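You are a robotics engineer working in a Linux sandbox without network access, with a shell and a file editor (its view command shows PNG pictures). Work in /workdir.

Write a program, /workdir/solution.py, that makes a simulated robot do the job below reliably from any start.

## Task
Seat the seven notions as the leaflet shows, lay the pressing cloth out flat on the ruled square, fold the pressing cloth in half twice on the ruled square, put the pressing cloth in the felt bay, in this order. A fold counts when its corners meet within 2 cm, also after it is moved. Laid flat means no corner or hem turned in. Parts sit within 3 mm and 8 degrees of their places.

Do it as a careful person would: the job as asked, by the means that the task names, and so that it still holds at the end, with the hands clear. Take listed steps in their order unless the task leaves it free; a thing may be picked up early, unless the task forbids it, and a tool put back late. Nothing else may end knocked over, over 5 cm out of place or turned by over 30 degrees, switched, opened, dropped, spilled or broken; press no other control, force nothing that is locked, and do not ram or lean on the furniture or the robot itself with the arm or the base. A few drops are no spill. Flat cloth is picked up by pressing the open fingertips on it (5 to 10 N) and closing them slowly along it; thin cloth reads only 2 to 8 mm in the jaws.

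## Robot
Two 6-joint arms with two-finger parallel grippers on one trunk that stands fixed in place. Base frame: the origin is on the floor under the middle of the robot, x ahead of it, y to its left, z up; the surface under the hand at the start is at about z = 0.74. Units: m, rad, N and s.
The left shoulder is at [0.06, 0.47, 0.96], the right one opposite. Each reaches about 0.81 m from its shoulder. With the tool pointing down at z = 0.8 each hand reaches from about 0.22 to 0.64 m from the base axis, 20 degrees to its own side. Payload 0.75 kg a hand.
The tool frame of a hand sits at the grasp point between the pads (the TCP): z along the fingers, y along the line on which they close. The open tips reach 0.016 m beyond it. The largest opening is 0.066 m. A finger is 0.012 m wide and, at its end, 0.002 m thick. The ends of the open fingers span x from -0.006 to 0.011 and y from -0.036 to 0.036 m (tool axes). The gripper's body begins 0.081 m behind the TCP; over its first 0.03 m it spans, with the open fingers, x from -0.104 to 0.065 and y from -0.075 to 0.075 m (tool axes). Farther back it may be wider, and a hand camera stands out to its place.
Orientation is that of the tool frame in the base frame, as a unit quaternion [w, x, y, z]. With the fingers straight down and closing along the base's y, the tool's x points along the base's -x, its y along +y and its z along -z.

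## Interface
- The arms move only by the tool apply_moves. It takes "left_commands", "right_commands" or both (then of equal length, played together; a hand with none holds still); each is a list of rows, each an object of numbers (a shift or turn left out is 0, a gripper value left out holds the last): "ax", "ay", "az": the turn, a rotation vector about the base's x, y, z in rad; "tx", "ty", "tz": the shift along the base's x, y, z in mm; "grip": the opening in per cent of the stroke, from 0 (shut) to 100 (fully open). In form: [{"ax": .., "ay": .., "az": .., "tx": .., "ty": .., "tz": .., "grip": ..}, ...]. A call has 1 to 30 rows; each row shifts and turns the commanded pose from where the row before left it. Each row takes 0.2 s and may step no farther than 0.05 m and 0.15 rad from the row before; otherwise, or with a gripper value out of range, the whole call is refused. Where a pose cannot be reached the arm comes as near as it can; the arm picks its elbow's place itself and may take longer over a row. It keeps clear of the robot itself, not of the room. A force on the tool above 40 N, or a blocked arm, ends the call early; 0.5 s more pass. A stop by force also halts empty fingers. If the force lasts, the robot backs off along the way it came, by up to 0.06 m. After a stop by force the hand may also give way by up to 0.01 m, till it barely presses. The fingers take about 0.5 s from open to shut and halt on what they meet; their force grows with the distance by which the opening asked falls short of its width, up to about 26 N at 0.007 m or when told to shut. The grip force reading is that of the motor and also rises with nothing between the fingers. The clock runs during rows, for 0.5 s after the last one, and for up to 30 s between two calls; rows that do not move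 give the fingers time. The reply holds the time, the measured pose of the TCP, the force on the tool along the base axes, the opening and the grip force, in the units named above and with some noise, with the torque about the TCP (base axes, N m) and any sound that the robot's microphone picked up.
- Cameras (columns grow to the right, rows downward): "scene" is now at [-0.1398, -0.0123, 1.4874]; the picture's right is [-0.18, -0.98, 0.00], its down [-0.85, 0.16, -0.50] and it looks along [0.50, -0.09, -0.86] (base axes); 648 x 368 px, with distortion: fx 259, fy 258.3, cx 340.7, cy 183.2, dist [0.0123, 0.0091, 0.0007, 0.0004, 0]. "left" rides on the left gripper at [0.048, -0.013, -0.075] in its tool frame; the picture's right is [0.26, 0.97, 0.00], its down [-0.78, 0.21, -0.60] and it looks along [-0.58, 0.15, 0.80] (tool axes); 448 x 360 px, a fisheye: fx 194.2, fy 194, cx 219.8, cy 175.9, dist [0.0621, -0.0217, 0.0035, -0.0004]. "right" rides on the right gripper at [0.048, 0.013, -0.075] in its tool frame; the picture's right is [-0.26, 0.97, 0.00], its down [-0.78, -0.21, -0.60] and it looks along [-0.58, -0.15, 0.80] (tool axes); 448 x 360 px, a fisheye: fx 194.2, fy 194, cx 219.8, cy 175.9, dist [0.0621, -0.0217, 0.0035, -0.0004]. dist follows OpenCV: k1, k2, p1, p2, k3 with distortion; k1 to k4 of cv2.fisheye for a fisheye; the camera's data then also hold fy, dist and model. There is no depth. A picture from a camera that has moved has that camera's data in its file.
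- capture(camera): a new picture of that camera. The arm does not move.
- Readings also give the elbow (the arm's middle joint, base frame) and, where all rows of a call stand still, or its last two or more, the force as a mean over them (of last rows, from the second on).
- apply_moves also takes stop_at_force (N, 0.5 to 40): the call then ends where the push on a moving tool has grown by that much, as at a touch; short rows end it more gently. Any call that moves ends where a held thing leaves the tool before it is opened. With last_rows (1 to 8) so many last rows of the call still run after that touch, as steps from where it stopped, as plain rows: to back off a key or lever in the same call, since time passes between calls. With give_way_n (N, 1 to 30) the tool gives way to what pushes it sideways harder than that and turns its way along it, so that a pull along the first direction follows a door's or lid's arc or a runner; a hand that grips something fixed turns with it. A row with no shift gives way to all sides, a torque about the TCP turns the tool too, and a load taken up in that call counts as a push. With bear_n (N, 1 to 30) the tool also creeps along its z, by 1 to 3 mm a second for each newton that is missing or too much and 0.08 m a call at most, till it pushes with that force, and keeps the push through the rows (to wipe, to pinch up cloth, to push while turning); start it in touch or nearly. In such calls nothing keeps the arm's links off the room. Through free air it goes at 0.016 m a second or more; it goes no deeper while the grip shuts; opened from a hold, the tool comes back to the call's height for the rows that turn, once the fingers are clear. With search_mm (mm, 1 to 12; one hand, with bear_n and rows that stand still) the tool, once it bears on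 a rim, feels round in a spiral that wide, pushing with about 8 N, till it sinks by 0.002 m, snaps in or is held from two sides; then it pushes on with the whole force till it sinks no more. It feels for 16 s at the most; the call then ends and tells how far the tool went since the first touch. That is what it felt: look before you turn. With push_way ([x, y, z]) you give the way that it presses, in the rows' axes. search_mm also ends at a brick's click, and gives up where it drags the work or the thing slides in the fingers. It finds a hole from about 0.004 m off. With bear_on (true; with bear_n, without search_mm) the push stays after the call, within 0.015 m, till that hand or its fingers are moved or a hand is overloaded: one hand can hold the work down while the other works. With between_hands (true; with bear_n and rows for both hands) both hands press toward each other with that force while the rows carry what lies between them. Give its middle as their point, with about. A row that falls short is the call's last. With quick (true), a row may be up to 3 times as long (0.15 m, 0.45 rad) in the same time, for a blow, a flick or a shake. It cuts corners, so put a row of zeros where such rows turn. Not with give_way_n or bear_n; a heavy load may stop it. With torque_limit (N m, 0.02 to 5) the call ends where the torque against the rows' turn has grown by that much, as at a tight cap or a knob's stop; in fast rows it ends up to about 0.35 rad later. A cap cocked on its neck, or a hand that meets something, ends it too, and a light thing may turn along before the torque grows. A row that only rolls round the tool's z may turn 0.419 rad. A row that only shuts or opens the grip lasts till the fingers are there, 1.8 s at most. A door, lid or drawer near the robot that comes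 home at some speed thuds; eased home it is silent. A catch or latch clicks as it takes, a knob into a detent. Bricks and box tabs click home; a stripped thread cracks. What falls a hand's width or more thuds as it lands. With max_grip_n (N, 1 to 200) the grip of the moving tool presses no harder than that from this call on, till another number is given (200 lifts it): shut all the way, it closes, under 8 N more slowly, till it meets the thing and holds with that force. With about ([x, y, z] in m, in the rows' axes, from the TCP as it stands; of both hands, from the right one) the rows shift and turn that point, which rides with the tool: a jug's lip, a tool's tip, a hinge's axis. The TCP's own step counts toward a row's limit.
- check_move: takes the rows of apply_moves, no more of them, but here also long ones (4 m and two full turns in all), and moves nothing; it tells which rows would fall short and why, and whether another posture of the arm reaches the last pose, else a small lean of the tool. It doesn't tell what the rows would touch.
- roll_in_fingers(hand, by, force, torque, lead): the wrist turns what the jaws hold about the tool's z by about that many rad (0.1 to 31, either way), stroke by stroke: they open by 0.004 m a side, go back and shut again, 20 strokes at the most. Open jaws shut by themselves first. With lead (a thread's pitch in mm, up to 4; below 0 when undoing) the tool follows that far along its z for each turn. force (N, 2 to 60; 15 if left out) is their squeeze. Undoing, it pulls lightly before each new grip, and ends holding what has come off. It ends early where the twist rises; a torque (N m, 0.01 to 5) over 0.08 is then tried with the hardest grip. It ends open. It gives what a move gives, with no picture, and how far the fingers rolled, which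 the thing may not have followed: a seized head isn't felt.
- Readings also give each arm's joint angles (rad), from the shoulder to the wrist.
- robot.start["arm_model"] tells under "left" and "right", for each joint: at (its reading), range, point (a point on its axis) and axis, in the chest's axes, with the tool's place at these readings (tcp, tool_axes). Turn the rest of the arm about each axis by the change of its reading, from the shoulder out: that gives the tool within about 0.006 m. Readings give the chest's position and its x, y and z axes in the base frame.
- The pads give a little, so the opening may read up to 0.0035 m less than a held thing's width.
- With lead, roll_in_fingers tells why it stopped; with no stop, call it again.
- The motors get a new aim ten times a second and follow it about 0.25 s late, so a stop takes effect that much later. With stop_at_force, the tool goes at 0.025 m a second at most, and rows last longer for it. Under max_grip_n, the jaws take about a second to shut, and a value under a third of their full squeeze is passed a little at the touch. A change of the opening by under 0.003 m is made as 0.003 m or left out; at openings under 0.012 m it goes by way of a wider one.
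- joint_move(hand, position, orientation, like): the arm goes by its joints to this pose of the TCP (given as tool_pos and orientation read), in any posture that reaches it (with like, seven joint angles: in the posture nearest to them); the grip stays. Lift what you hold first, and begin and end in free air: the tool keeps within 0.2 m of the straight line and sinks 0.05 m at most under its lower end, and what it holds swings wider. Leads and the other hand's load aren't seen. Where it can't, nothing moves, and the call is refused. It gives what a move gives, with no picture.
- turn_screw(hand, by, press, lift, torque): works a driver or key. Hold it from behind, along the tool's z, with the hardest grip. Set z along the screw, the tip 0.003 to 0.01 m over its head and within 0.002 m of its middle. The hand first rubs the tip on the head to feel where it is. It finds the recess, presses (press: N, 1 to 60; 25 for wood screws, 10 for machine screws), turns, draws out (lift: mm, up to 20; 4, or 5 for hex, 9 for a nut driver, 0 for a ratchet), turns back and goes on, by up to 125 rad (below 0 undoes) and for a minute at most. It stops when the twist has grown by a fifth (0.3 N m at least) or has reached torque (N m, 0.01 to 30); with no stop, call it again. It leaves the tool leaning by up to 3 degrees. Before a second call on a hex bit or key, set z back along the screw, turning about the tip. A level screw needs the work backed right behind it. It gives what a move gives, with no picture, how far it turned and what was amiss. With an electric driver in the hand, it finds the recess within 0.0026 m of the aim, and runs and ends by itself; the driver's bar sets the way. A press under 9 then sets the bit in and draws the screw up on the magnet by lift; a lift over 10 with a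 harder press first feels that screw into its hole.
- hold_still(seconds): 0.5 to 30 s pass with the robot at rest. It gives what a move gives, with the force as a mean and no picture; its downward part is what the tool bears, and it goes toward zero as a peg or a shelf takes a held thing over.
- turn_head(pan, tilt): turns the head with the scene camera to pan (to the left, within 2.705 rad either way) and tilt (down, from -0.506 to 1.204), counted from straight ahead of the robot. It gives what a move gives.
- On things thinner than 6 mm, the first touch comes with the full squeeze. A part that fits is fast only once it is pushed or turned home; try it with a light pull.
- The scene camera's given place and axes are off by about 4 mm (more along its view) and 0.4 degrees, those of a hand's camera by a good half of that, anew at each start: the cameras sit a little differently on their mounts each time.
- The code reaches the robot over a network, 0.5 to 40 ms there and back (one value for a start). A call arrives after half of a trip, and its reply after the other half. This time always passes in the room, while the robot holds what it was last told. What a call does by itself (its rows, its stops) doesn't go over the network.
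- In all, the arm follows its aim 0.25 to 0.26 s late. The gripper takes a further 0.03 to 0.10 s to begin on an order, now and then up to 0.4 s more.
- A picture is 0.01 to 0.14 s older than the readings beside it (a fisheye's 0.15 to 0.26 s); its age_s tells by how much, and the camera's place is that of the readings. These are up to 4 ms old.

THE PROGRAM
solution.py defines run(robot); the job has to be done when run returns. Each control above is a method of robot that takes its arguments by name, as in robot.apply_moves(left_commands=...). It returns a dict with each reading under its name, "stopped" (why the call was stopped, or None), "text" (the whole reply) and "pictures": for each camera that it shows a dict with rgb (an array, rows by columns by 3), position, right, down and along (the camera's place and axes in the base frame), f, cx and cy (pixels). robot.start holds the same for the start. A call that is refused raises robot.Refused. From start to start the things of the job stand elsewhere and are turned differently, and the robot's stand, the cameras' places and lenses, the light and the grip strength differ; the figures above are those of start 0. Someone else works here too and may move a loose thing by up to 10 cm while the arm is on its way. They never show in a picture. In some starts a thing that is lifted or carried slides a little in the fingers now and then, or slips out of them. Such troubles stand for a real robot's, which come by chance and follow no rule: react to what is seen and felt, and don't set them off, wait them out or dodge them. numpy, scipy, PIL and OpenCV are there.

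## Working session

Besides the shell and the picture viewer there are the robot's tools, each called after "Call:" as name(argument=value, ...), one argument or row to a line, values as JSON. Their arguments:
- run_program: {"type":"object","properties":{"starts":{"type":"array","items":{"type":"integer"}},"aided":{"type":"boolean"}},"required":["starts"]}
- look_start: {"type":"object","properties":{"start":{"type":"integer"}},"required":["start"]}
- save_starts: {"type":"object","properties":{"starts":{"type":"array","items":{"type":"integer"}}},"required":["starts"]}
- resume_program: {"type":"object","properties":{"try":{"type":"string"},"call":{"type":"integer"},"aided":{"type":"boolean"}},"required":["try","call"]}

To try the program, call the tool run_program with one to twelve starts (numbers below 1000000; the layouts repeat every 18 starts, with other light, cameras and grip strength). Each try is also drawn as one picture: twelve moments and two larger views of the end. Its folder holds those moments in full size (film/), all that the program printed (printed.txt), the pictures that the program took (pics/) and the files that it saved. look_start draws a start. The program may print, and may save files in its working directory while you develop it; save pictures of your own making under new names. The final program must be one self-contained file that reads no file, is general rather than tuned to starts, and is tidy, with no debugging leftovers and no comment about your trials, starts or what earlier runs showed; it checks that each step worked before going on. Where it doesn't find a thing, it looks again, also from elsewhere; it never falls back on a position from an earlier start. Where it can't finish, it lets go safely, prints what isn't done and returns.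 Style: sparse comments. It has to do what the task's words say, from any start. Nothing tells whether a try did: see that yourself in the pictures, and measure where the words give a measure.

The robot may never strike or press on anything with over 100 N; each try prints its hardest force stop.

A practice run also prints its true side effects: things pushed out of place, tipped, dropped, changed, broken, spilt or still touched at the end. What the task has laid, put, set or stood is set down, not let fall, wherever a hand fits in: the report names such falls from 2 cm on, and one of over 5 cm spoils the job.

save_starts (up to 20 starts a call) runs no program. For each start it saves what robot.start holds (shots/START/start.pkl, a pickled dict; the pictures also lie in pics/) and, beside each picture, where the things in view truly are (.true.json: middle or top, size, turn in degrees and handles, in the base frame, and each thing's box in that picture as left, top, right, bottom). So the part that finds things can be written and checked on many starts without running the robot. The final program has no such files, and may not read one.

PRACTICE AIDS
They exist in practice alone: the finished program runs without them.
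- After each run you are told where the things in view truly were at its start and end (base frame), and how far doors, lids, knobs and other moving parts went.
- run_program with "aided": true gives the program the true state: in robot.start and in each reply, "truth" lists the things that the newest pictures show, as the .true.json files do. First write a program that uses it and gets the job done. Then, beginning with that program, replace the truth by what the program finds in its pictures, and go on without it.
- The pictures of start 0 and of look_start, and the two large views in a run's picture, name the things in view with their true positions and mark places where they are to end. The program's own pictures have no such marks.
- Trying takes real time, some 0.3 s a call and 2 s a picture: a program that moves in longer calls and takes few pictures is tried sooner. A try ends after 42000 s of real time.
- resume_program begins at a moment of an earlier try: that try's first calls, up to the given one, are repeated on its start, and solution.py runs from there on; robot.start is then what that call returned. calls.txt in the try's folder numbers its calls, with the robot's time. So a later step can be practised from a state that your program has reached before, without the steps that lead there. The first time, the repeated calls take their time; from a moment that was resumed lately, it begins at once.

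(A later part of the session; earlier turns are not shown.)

View /workdir/view/a.png

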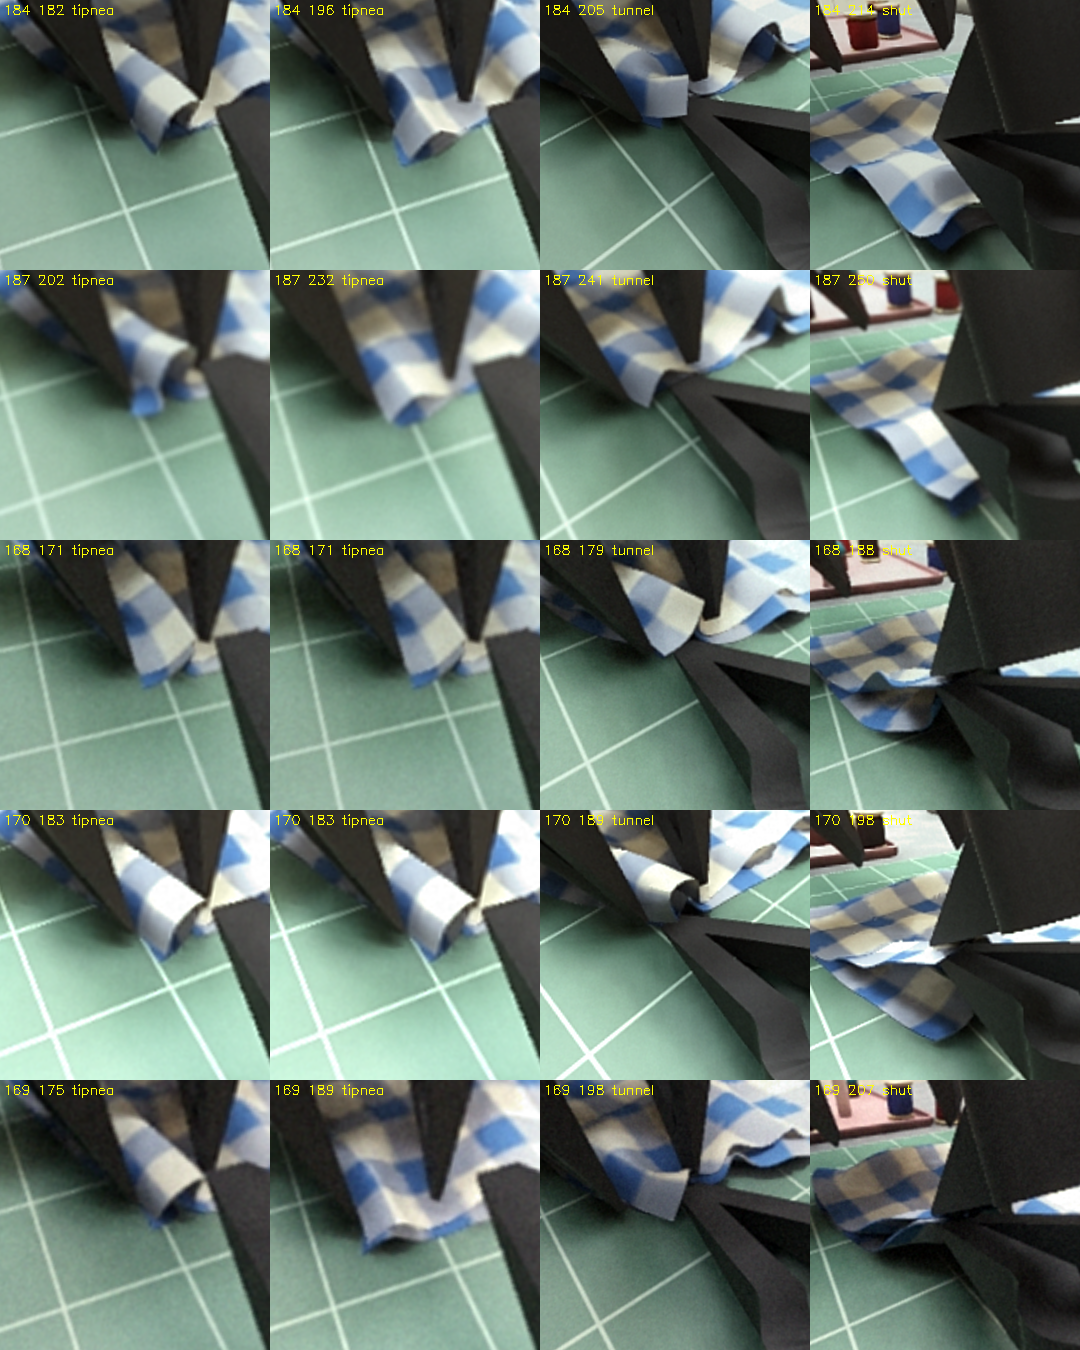

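```bash
cd /workdir; cat > vbay.py <<'E'
from dev import *
ims=[]
for r in sys.argv[1].split(','):
    V=views(r.replace('/','_start'))
    for i,v in enumerate(V):
        if v.tag=='state laid' and hasattr(v,'spot'):
            S=[w for w in V[:i] if not w.fisheye]
            q=[w for w in S if w.truth['pressing cloth']['centre'][1]>w.mat.p[1]-0.15][-1]
            ims+= [label(zoom(q,tpos(q,'pressing cloth'),0.11,250)[0],f'{r} {q.call} before'),label(zoom(v,np.array(v.spot)-[0.02,0.02,0],0.075,250)[0],f'{r} {v.call} bay'),
                   label(zoom(S[-1],np.array(v.spot)-[0.07,0.07,0],0.11,250)[0],'scene')]
show('a',montage(ims,6,1.0))
E
python3 vbay.py 230/169,230/168,224/183,224/188,224/189,224/180,229/176,224/184
```

```text
(no output)
```

View /workdir/view/a.png

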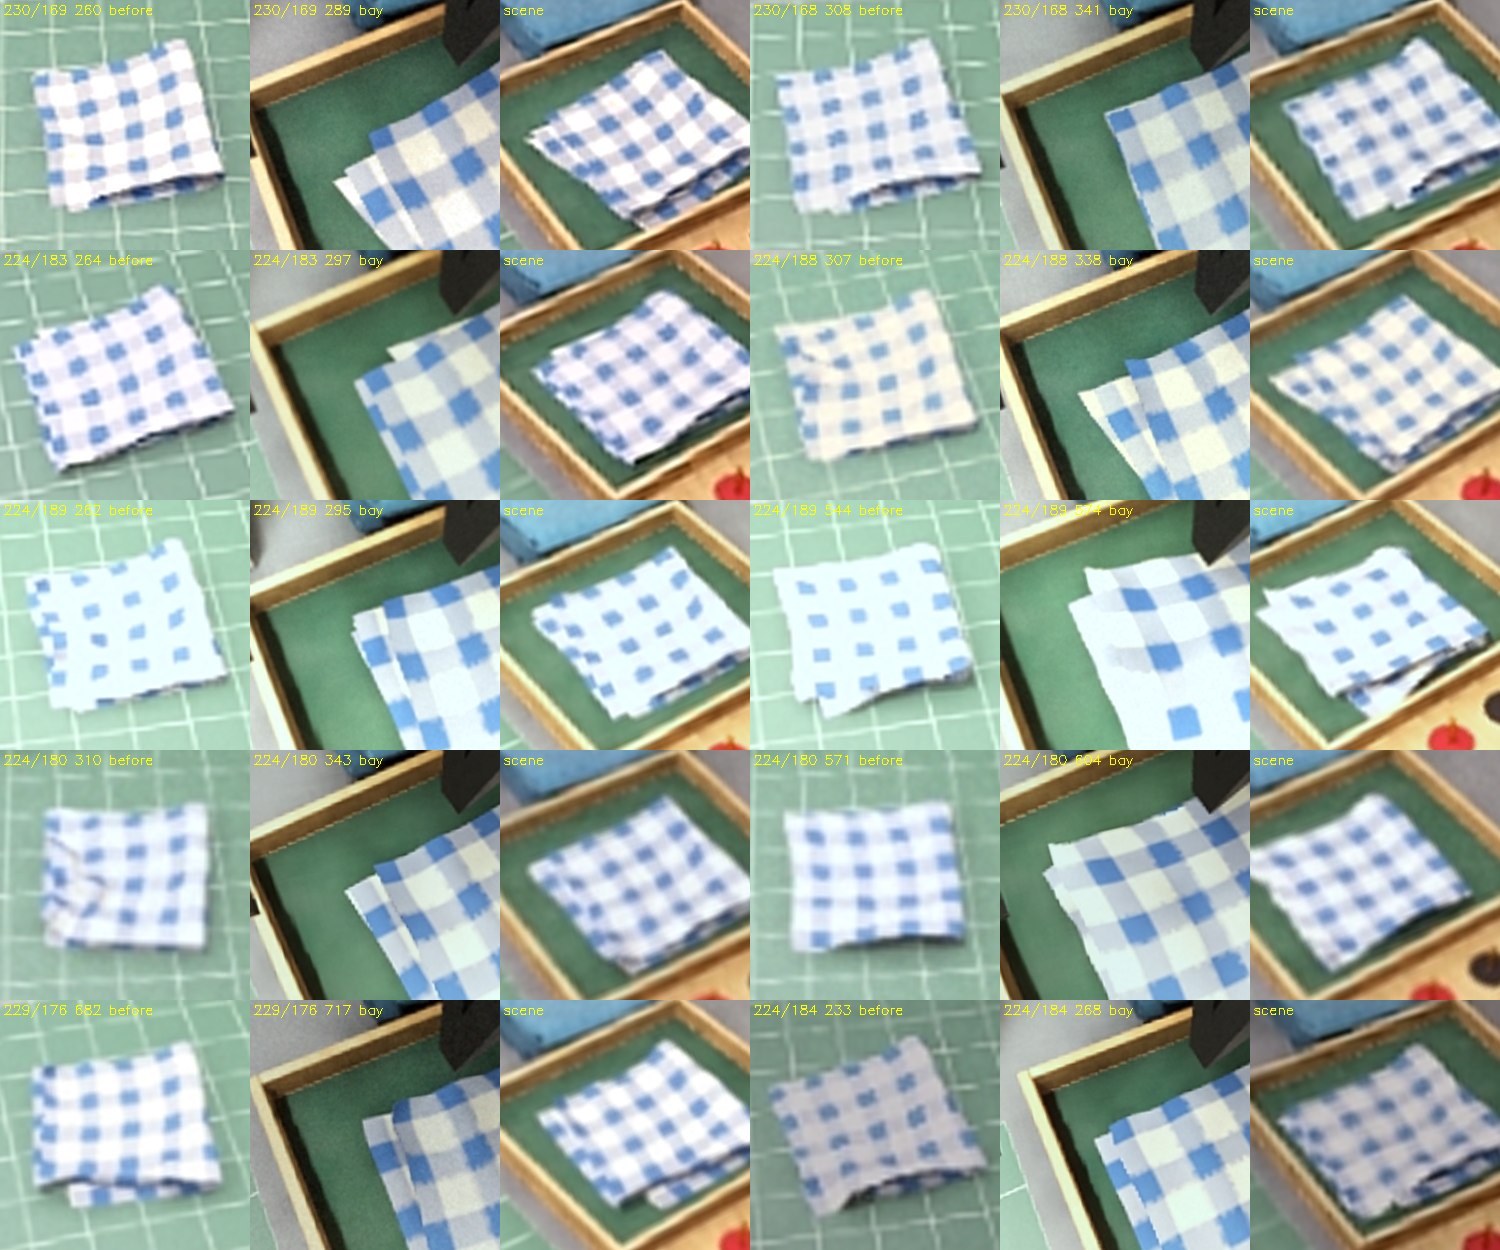

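```bash
cd /workdir; for r in runs/21[5-9]_* runs/22[0-69]_* runs/228_* runs/230_*; do [ -f $r/log.txt ] && grep -E "^[0-9]+ (Q|BAY|meet) " $r/log.txt | cut -d' ' -f2- | tr '\n' '|' | sed 's/|Q/\n   Q/g' | sed "s#^#${r:5:3}/${r:14} #" | grep BAY| cut -c1-170 && echo; done | grep -v '^$' | head -60; grep -l -i "nudge_\|def mend\|def comb\|def even\|def align\|def true_up" e*.py bak_src_*/* old/* 2>/dev/null; grep -n "def top_corner" -A42 src/d_cloth_sight.py
```

```text
215/148 Q 1:-1,0,0 3:7,10,0 2:7,-3,17 G21|BAY 1:-2,-3,0 3:14,11,0 2:17,-10,15 G26|
215/149 Q 1:-3,-8,-3 3:12,-1,0 2:2,2,2 G17|BAY 1:-4,-7,-3 3:16,-11,-3 2:14,-10,-1 G20|
215/152 Q 1:-4,-2,-8 3:9,-5,1 2:-3,-5,0 G16|BAY 1:-3,-4,-8 3:6,-5,0 2:1,-11,-1 G12|
215/153 Q 1:-6,1,-3 3:6,0,2 2:-4,-5,18 G22|BAY 1:-6,0,-2 3:7,3,2 2:4,-8,16 G22|
215/154 Q 1:-4,0,0 3:5,8,0 2:-9,2,3 G16|BAY 1:-5,1,0 3:4,10,0 2:3,-7,4 G17|
215/155 Q 1:-8,-1,-4 3:11,1,7 2:6,-4,10 G22|BAY 1:-10,-3,-3 3:13,2,3 2:13,-13,9 G28|
215/156 Q 1:-4,-7,0 3:-3,4,0 2:-7,7,0 G14|BAY 1:-4,-10,-1 3:2,7,1 2:2,8,2 G19|
215/158 Q 1:-3,2,-7 3:6,-2,6 2:-13,-3,2 G19|BAY 1:-2,0,-7 3:6,-6,5 2:17,-23,-3 G30|
215/161 Q 1:-3,-4,-6 3:-4,-16,3 2:-26,-4,-1 G26|BAY 1:-3,-6,-4 3:-6,-15,2 2:-9,-6,3 G16|
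217/163 Q 1:-2,2,-2 3:7,7,1 2:8,-1,4 G12|BAY 1:-1,-1,-1 3:8,7,0 2:8,-8,4 G16|
217/165 Q 1:0,-5,-3 3:-4,10,1 2:-11,5,7 G18|BAY 1:-3,-6,-1 3:-1,15,1 2:3,2,8 G21|
217/166 Q 1:-1,-1,-6 3:16,-17,-2 2:7,-6,4 G24|BAY 1:-2,-2,-6 3:11,-20,-2 2:8,-13,1 G23|
217/167 Q 1:-3,-4,0 3:14,-12,0 2:13,-20,1 G24|BAY 1:-4,-6,0 3:10,-19,0 2:8,-26,1 G27|
217/168 Q 1:-10,3,0 3:-4,5,7 2:-5,-4,7 G11|BAY 1:-8,0,0 3:-4,-6,12 2:12,-35,4 G41|
217/169 Q 1:-4,-10,0 3:9,-8,2 2:5,-9,3 G13|BAY 1:-5,-11,-3 3:9,-17,1 2:7,-17,2 G19|
217/170 Q 1:-1,3,-4 3:13,-1,0 2:15,-4,0 G18|BAY 1:-2,1,-4 3:11,-4,-1 2:16,-7,-1 G20|
217/176 Q 1:-1,-9,0 3:-4,1,8 2:-19,-1,7 G21|BAY 1:-4,-10,0 3:-2,-11,7 2:-7,-15,11 G20|
217/177 Q 1:-11,-1,-8 3:2,-3,0 2:3,-8,0 G18|BAY 1:-10,-1,-8 3:2,-6,-1 2:2,-10,0 G17|
222/148 Q 1:-2,0,0 3:-2,5,1 2:-11,-3,3 G12|meet False [18 31] m0.14|BAY 1:-5,-10,0 3:3,-3,2 2:5,-19,3 G20|
223/148 Q 1:-2,0,0 3:-2,5,1 2:-11,-3,3 G12|BAY 1:-6,7,0 3:-1,7,1 2:-4,-3,3 G11|meet True [12  3] [0 0] m0.20|
224/180 Q 1:1,-2,-5 3:-2,4,-1 2:-12,5,1 G16|BAY 1:-1,-2,-5 3:0,-2,1 2:6,-22,2 G23|meet False [21  0] [3 0] m0.12
224/180    Q 1:-5,-3,-1 3:-8,15,-1 2:-5,15,8 G20|BAY 1:-4,-4,-1 3:-5,10,-1 2:7,-1,7 G18|meet True [ 9 -1] [9 4] m0.06|
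224/181 Q 1:-7,-2,0 3:7,-1,1 2:-4,-5,3 G14|BAY 1:-5,-6,0 3:1,-6,4 2:-4,-16,4 G17|meet True [12  1] [3 9] m0.18|
224/183 Q 1:-2,-1,-2 3:-12,24,-1 2:-13,21,1 G27|BAY 1:-1,-6,-3 3:-9,27,-3 2:-8,21,-1 G34|meet True [6 7] [15  1] m0.09|
224/184 Q 1:-5,-5,0 3:-1,9,0 2:-8,9,0 G15|BAY 1:-7,-5,-1 3:3,12,0 2:7,0,1 G20|meet True [11  0] [11  0] m0.15|
224/185 Q 1:-5,0,0 3:-2,10,0 2:-12,4,7 G14|BAY 1:-6,1,0 3:-5,12,0 2:-7,-1,5 G14|meet True [14  4] [5 6] m0.22|
224/187 Q 1:-5,0,0 3:2,3,3 2:-3,3,4 G8|BAY 1:-3,-5,0 3:0,-1,4 2:-1,-5,6 G8|meet True [6 0] [4 4] m0.10|
224/188 Q 1:-2,-6,-7 3:-1,-4,0 2:-15,-6,0 G16|BAY 1:-3,-10,-8 3:-1,-9,-1 2:7,-32,2 G33|meet False [27 -1] [3 0] m0.23|
224/189 Q 1:-3,6,-3 3:0,9,-1 2:-14,3,12 G20|BAY 1:-3,3,-4 3:4,-2,1 2:0,-19,12 G27|meet False [23  0] [0 3] m0.16
224/189    Q 1:2,4,1 3:15,15,0 2:17,19,6 G26|BAY 1:1,6,0 3:20,6,0 2:36,-12,6 G40|meet False [20 -1] [ 8 16] m0.07|
224/190 Q 1:-4,-1,0 3:0,7,2 2:-4,4,3 G9|BAY 1:-5,-1,-1 3:2,8,0 2:3,-3,2 G11|meet True [15  0] [3 3] m0.12|
226/148 Q 1:-2,0,0 3:-2,5,1 2:-11,-3,3 G12|BAY 1:-9,15,0 3:0,5,1 2:-4,-5,3 G21|meet False [19  3] [0 0] m0.19|BAY 1:-10,14,0 3:-2,6,2 2:-5,-4,3 G19|meet False [18  3] [0 
229/156 Q 1:-5,1,-6 3:13,2,0 2:9,-5,0 G19|BAY 1:-3,-2,-6 3:10,-6,0 2:8,-13,0 G17|meet False [12  3] [ 2 13] m0.32|
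229/176 Q 1:-5,-3,-3 3:5,4,2 2:-8,-5,17 G22|BAY 1:-5,-2,-2 3:5,6,2 2:1,-12,16 G23|meet False [21 -1] [2 6] m0.20|
229/183 Q 1:-4,-4,-5 3:1,4,1 2:-9,2,3 G11|BAY 1:-6,2,-4 3:3,3,2 2:-4,0,4 G11|meet True [7 9] [5 3] m0.19|
229/189 Q 1:-14,-2,-1 3:2,3,2 2:1,5,6 G18|BAY 1:-13,1,-3 3:0,-3,1 2:3,-6,3 G18|meet True [7 0] [9 4] m0.13|
230/162 Q 1:-6,-2,0 3:-3,1,2 2:-3,-7,4 G9|BAY 1:-6,-4,0 3:-4,-3,4 2:-1,-12,4 G13|meet True [12  0] [2 3] m0.12|
230/168 Q 1:-3,-9,-3 3:2,4,1 2:-2,4,2 G14|BAY 1:-2,-13,-1 3:4,8,1 2:2,8,2 G22|meet False [1 0] [13  4] m0.11|
230/169 Q 1:-6,-4,0 3:1,-4,6 2:-6,-3,5 G9|BAY 1:-6,-4,-1 3:3,-8,3 2:18,-29,-3 G35|meet False [27 -4] [1 5] m0.12|
228:    def top_corner(self, guess):
229-        """The corner of the top layer, found by its checks, with the outer corner of all layers as its tip."""
230-        tip = self.outermost(guess.p, guess.inward, 0.06)
231-        if tip is None:
232-            return None
233-        near = self.plan.points[self.mask & self.on_mat & (length(self.plan.points - tip) < 0.033)] - tip
234-        outer = tip + np.percentile(near @ guess.hems.T, 0.5, axis=0) @ guess.hems
235-        patch, insets = lattice(*[np.arange(0, 0.045, 0.003)] * 2), lattice(*[np.arange(-0.0045, 0.028, 0.0015)] * 2) @ guess.hems
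236-        pattern, best = gingham(*(patch + 0.0015).T, guess.blue, 0.002), None
237-        for angle in np.linspace(-0.28, 0.28, 9):
238-            blue = sample(self.blue, self.plan.index(outer + insets[:, None] + patch @ guess.hems @ turn(UP * angle)))
239-            misfits = 1 - unit(blue - blue.mean(1, keepdims=True) + 1e-6) @ unit(pattern - pattern.mean())
240-            if best is None or misfits.min() < best.misfit:
241-                best = Corner(outer + insets[misfits.argmin()], guess.hems, guess.blue, misfits.min())
242-        u, v = ((self.plan.points[self.mask & self.on_mat] - best.p) @ guess.hems.T).T
243-        best.tip, best.from_fold = outer, np.percentile(u[v < 0.03], 99.5)
244-        return best
```

```bash
cd /workdir; grep -h -B6 "draw_from_bay" runs/21[5-9]_*/log.txt runs/22*/log.txt | grep " pinch " | cut -c1-120 | head -20; grep -n "def outermost" -A12 src/d_cloth_sight.py; grep -n "class Corner" -A26 src/d_cloth_sight.py; grep -n "^STIFFNESS\|^BOARD\|^BAY\|^DRAG\|^PLAY" src/*.py
```

```text
49 pinch right [ 131. -292.    9.] yaw 45 lean 4 drift [-0.  0. 16.] w 0.0018 True
354 pinch right [ 127. -295.    9.] yaw 45 lean 4 drift [-2. -1. 17.] w 0.0018 True
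348 pinch right [ 124. -286.    9.] yaw 45 lean 4 drift [ 0.  3. 19.] w 0.0018 True
306 pinch right [ 141. -302.    9.] yaw 45 lean 4 drift [-0.  3. 18.] w 0.0018 True
389 pinch right [ 130. -289.   10.] yaw 45 lean 8 drift [-0.  0. 19.] w 0.0018 True
150:    def outermost(self, p, inward, within):
151-        near = self.plan.points[self.mask & self.on_mat & (length(self.plan.points - p) < within)]
152-        return near[near @ inward < (near @ inward).min() + 0.0015].mean(0) if len(near) > 50 else None
153-
154-    def hem_near(self, p, inward, within=0.02):
155-        """The point of the outline that lies inward or outward of p."""
156-        u, v = ((self.rim - p) @ np.c_[np.cross(UP, inward), inward]).T
157-        near = (np.abs(u) < within) & (np.abs(v) < 0.03)
158-        return at_height(p + inward * np.median(v[near]), TABLE) if near.sum() > 10 else None
159-
160-    def shift_since(self, earlier, p):
161-        """How far the cloth that lay round p on the earlier map has moved."""
162-        centre = self.plan.index(p)
52:class Corner:
53-    """Where two hems meet; blue tells for each whether it begins with a blue band."""
54-
55-    def __init__(self, p, hems, blue=(0, 0), misfit=0.0):
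56-        self.p, self.hems, self.blue, self.misfit = p, hems, blue, misfit
57-        self.inward = unit(unit(hems).sum(0))
58-        self.tip, self.missing = p, 0.0
59-
60-    @property
61-    def short(self):
62-        return (self.tip - self.p) @ self.inward
63-
64-    @property
65-    def inset(self):
66-        return self.hems @ (self.p - self.tip)
67-
68-    @property
69-    def folds_diagonally(self):
70-        return sum(self.blue) != 1
71-
72-    def next_to(self, other):
73-        return max(self.misfit, other.misfit) < UNMATCHED and (sum(self.blue) + sum(other.blue)) % 2 == 1
74-
75-
76-class ClothMap:
77-    """The cloth on a green mat of this size, seen from above; free is the span of y that the trays leave uncovered."""
78-
src/b_robot.py:2:PLAY = np.array([5.0, 10.0, 9.0, 1.0, 2.0, 2.0]) * 1e-3
src/b_robot.py:3:STIFFNESS = np.array([60.0, 220.0, 250.0, 25.0, 25.0, 10.0])
src/b_robot.py:6:DRAG = 0.45
src/e_tray_sight.py:1:BOARD = 0.008
src/e_tray_sight.py:75:BAY = np.array([0.065, 0.0, 0.0])
src/e_tray_sight.py:76:BAY_SIZE = np.array([0.216, 0.236])
```

```bash
cd /workdir; cp -r src bak_src_230; python3 - <<'E'
from sub import sub
import re
s=open('src/h_fold.py').read()
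a=s.index('def pinch_edge'); b=s.index('def look_down')
s=s[:a]+'''def arch_hem(rig, hem, inward, lean, widths):
    """Takes the left fingers astride a hem to these widths while the one on the cloth stays put, which arches all layers.

    The hand tilts by their thickness, so that the outer finger skims the mat, and less if that finger sticks.
    """
    def at(width):
        p = at_height(hem, TABLE + thickness / 2) + inward * (BITE + 0.004 * (1 - width / OPENING) - width / 2)
        tilt = turn(np.cross(inward, UP) * thickness / max(width, 0.02))
        return Pose(p - tilt @ p, tilt) * touching(p, bearing(inward) - np.pi / 2, lean)

    arm, thickness = rig.left, 0.0006
    hover(rig, {arm: at(OPENING)})
    look_on_mat(rig, arm)
    pressed = press(rig, {arm: at(OPENING)}, {arm: OPENING}, 4.0)
    while pressed and widths and thickness > -0.003:
        steps = np.linspace(arm.width, widths[0], int(abs(arm.width - widths[0]) / 0.004) + 2)[1:]
        if rig.play({arm: [at(width) for width in steps]}, {arm: steps}, 4.0, stop_at_force=20):
            widths = widths[1:]
        else:
            thickness -= 0.001


'''+s[b:]
a=s.index('    def tip_near'); b=s.index('    def holds(self')
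s=s[:a]+'''    def leave_arch(self):
        rig, arm = self.rig, self.rig.left
        rig.move({arm: arm.pose.shifted(UP * 0.004)}, 0.004)
        rig.let_go([arm], min(arm.width + 0.02, 0.056), 2)
        rig.move({arm: arm.pose.shifted(-0.07 * arm.pose.R[:, 2])}, 0.02)

    def take_hems(self, corner):
        """The right finger goes under both loose layers while the left hand holds them in an arch."""
        rig, arm, middle = self.rig, self.rig.right, corner + 0.036 * self.ahead
        hover(rig, self.under(arm, middle, -0.04))
        look_on_mat(rig, arm)
        arch_hem(rig, corner + 0.011 * self.inward[arm], self.ahead, 0.8, [0.032, 0.044])
        self.slip_under(arm, middle, [0.015])
        rig.grip({arm: 0.044}, 5)
        self.leave_arch()
        self.shut(arm)

    def take_fold(self, corner):
        """An arch leaves the fold's end clear of the mat."""
        rig, arm = self.rig, self.rig.left
        arch_hem(rig, corner + 0.014 * self.inward[arm], self.ahead, 0.55, [0.024])
        self.leave_arch()
        hover(rig, self.under(arm, corner + 0.035 * self.ahead, -0.02))
        tip = close_map(rig, arm).outermost(corner + 0.014 * self.ahead, unit(2 * self.ahead + self.inward[arm]), 0.04)
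        self.slip_under(arm, (corner if tip is None else tip) + self.FROM_END * self.ahead, [0, 0.013])
        self.shut(arm)

'''+s[b:]
open('src/h_fold.py','w').write(s)
sub('H','''    if not page.take_hems(near[rig.right]):
        return False
''','''    page.take_hems(near[rig.right])
''')
s=open('src/g_cloth.py').read()
a=s.index('def draw_from_bay'); b=s.index('def corner_in_bay')
s=s[:a]+'''def take_top_layer(rig, corner):
    """The pose in which the right hand has pinched up this corner of the cloth in the bay; None if it got no hold."""
    arm = rig.right
    poses = (pinch_pose(arm, at_height(corner.p + depth * corner.inward, TABLE + BOARD + 0.001), bearing(corner.inward), 0.04,
                        surroundings(rig), 0.8) for depth in np.arange(INSET, 0.15, 0.008))
    pose = next((pose for pose in poses if pose is not None), None)
    if pose is None:
        raise Failed("the cloth lies where the fingers do not get to it")
    hover(rig, {arm: pose})
    return pose if any(pinch(rig, {arm: pose}, width) for width in (0.035, 0.04, 0.045)) else None


def draw_from_bay(rig, corner):
    """Draws the cloth by its top layer over the wall onto the ruled square, which unrolls a fold that lies on the right."""
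    arm, pose = rig.right, take_top_layer(rig, corner)
    if pose is not None:
        start, end = pose.p, rig.mat([min(0.48 - rig.mat.p[0], 0.05), rig.cloth_y + 0.14, TIP + 0.008])
        yaw = yaw_and_lean(pose.R)[0]
        rig.move({arm: [arm.over(start + t * (end - start) + UP * z, yaw) for t, z in ((0.04, 0.06), (0.8, 0.06), (1, 0))]}, 0.012)
    release_cloth(rig, [arm])


'''+s[b:]
open('src/g_cloth.py','w').write(s)
sub('D','''        best.tip, best.from_fold = outer, np.percentile(u[v < 0.03], 99.5)
''','''        best.tip, best.from_fold = outer, np.percentile(u[v < 0.03], 99.5)
        best.beneath = self.outermost(tip, unit(guess.inward + unit(best.p - outer + 1e-6)), 0.06)
''')
sub('D','''found by its checks, with the outer corner of all layers as its tip.''','''found by its checks, with the bounds of all layers and a corner that shows beneath.''')
sub('J','''def stow(rig''','''def match_corners(rig, top):
    """Draws a top layer that has slipped back onto the corners beneath, and spreads the pinch again under pressure."""
    arm, pose = rig.right, take_top_layer(rig, top)
    if pose is not None:
        press(rig, {arm: pose.shifted(0.8 * at_height(top.beneath - top.p, 0))}, {arm: 0.0}, 4.5)
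    rig.let_go([arm], 0.04, 7)
    lift(rig, arm)
    return top_in_bay(rig)


def stow(rig''')
sub('J','''            top = stow(rig, cloth, notions)
''','''            top = stow(rig, cloth, notions)
            for _ in range(3):
                if top is not None and length(top.inset) > SLIPPED:
                    top = match_corners(rig, top)
''')
sub('J','''CORNER_GAP = 0.017
''','''CORNER_GAP = 0.017
SLIPPED = 0.014
''')
E
python3 - <<'E'
s=open('/workdir/tr.py').read()
a=s.index('def tipn'); b=s.index("wrap_fn('slip_under'")
s=s[:a]+'''def arched(r,rig,hem,inward,lean,w):
    if lean>0.7: keep('tipnear right',rig.look(rig.right),spot=hem+0.014*inward); offs('arch')
wrap_fn('arch_hem',arched)
def inbay(r,*a):
    if r is not None:
        offs('IN',2); s=f'in {(1e3*r.inset).round().astype(int)} b{(1e3*r.hems@(r.p-r.beneath)).round().astype(int)} m{r.misfit:.2f}'; print(SPY.n,s); TR.append(s)
wrap_fn('top_in_bay',inbay)
wrap_fn('match_corners',lambda *a:globals().update(SLIPPED=0.012))
'''+s[b:]
s=s.replace("lambda r,*a:r and (offs('shut',1)","lambda r,*a:(offs('shut',1)").replace("offs('BAY',2); s=f'meet","s=f'meet")
open('/workdir/tr.py','w').write(s)
s=open('/workdir/e70.py').read().replace('pinch_edge ','').replace("(note('stowed',r),LOG[-1].update(tag='state laid'))","note('stowed',r)")
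open('/workdir/e70.py','w').write(s)
E
cat > t_ben.py <<'E'
from dev import *
for r in '230/169,230/168,224/183,224/188,224/189,224/180,229/176,224/184,229/156,224/190,224/185'.split(','):
    for v in views(r.replace('/','_start')):
        if v.tag=='state laid' and hasattr(v,'floor'):
            t=ClothMap(v,Pose(*v.floor),0.001,BOARD+0.004,size=BAY_SIZE).top_corner(Corner(v.spot,v.hems,v.blue))
            C=np.array(v.truth['pressing cloth']['own_corners'])
            print(r,(1e3*t.inset).round(),(1e3*(t.beneath-t.p)).round(),(1e3*(C-t.p+v.mat.p-v.truth['ruled square']['top']))[:,:2].round().tolist())
E
python3 t_ben.py; grep -n "pinch_edge\|tip_near" src/*.py common.py e70.py tr.py
```

```text
230/169 [27. -4.] [-20.  28.   0.] [[-19.0, 27.0], [-25.0, 23.0], [-1.0, -2.0], [-16.0, 19.0]]
230/168 [1. 0.] [-2. -0.  0.] [[-3.0, -9.0], [-5.0, -22.0], [-1.0, -1.0], [1.0, -1.0]]
224/183 [6. 7.] [-2.  4.  0.] [[8.0, -22.0], [7.0, -28.0], [0.0, -1.0], [-1.0, 5.0]]
224/188 [27. -1.] [-8. 27.  0.] [[-7.0, 27.0], [-10.0, 17.0], [0.0, -5.0], [-8.0, 18.0]]
224/189 [23.  0.] [-9. 21.  0.] [[-4.0, 20.0], [-7.0, 23.0], [-4.0, 1.0], [-0.0, 18.0]]
224/189 [20. -1.] [-20.  18.  -0.] [[1.0, 1.0], [-15.0, 19.0], [-34.0, 19.0], [-35.0, 13.0]]
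224/180 [21. -0.] [-6. 20.  0.] [[-4.0, 22.0], [-5.0, 20.0], [2.0, -0.0], [-4.0, 20.0]]
224/180 [ 9. -1.] [-17.   9.   0.] [[-1.0, -1.0], [-13.0, 10.0], [-8.0, 0.0], [-12.0, -4.0]]
229/176 [21. -1.] [-8. 18.  0.] [[-8.0, 12.0], [-13.0, 10.0], [-7.0, -0.0], [-3.0, 18.0]]
224/184 [11.  0.] [-6. 10.  0.] [[-7.0, -3.0], [-14.0, -8.0], [-0.0, -3.0], [-4.0, 9.0]]
229/156 [12.  3.] [-3.  9.  0.] [[-9.0, 13.0], [-12.0, 11.0], [-1.0, 0.0], [1.0, 7.0]]
224/190 [15. -0.] [-4. 12.  0.] [[-4.0, 5.0], [-9.0, 4.0], [-1.0, 2.0], [-2.0, 13.0]]
224/185 [14.  4.] [-0. 13.  0.] [[7.0, 1.0], [1.0, 2.0], [0.0, 0.0], [2.0, 13.0]]
```

```bash
cd /workdir; cat e70.py tr.py > e78.py; ./p.sh e78.py '' 'Q=dict(cloth=1,rounds=3,cap=270,once=1,do="SLIPPED=0.007")'; sed -i 's/SPY.n<Q\[.cap.\]+70/SPY.n<Q["cap"]+130/' tr.py; cat e70.py tr.py > e78.py; ./p.sh e78.py '' 'Q=dict(cloth=1,rounds=3,cap=250,once=1,do="SLIPPED=0.007")'; python3 -m pyflakes solution.py 2>/dev/null | grep -v "SPY\|redefin\|STATE" | head; python3 -c "
import sys; sys.argv=['x']
exec(open('solution.py').read()); print('ok')"
```

```text
ok
```

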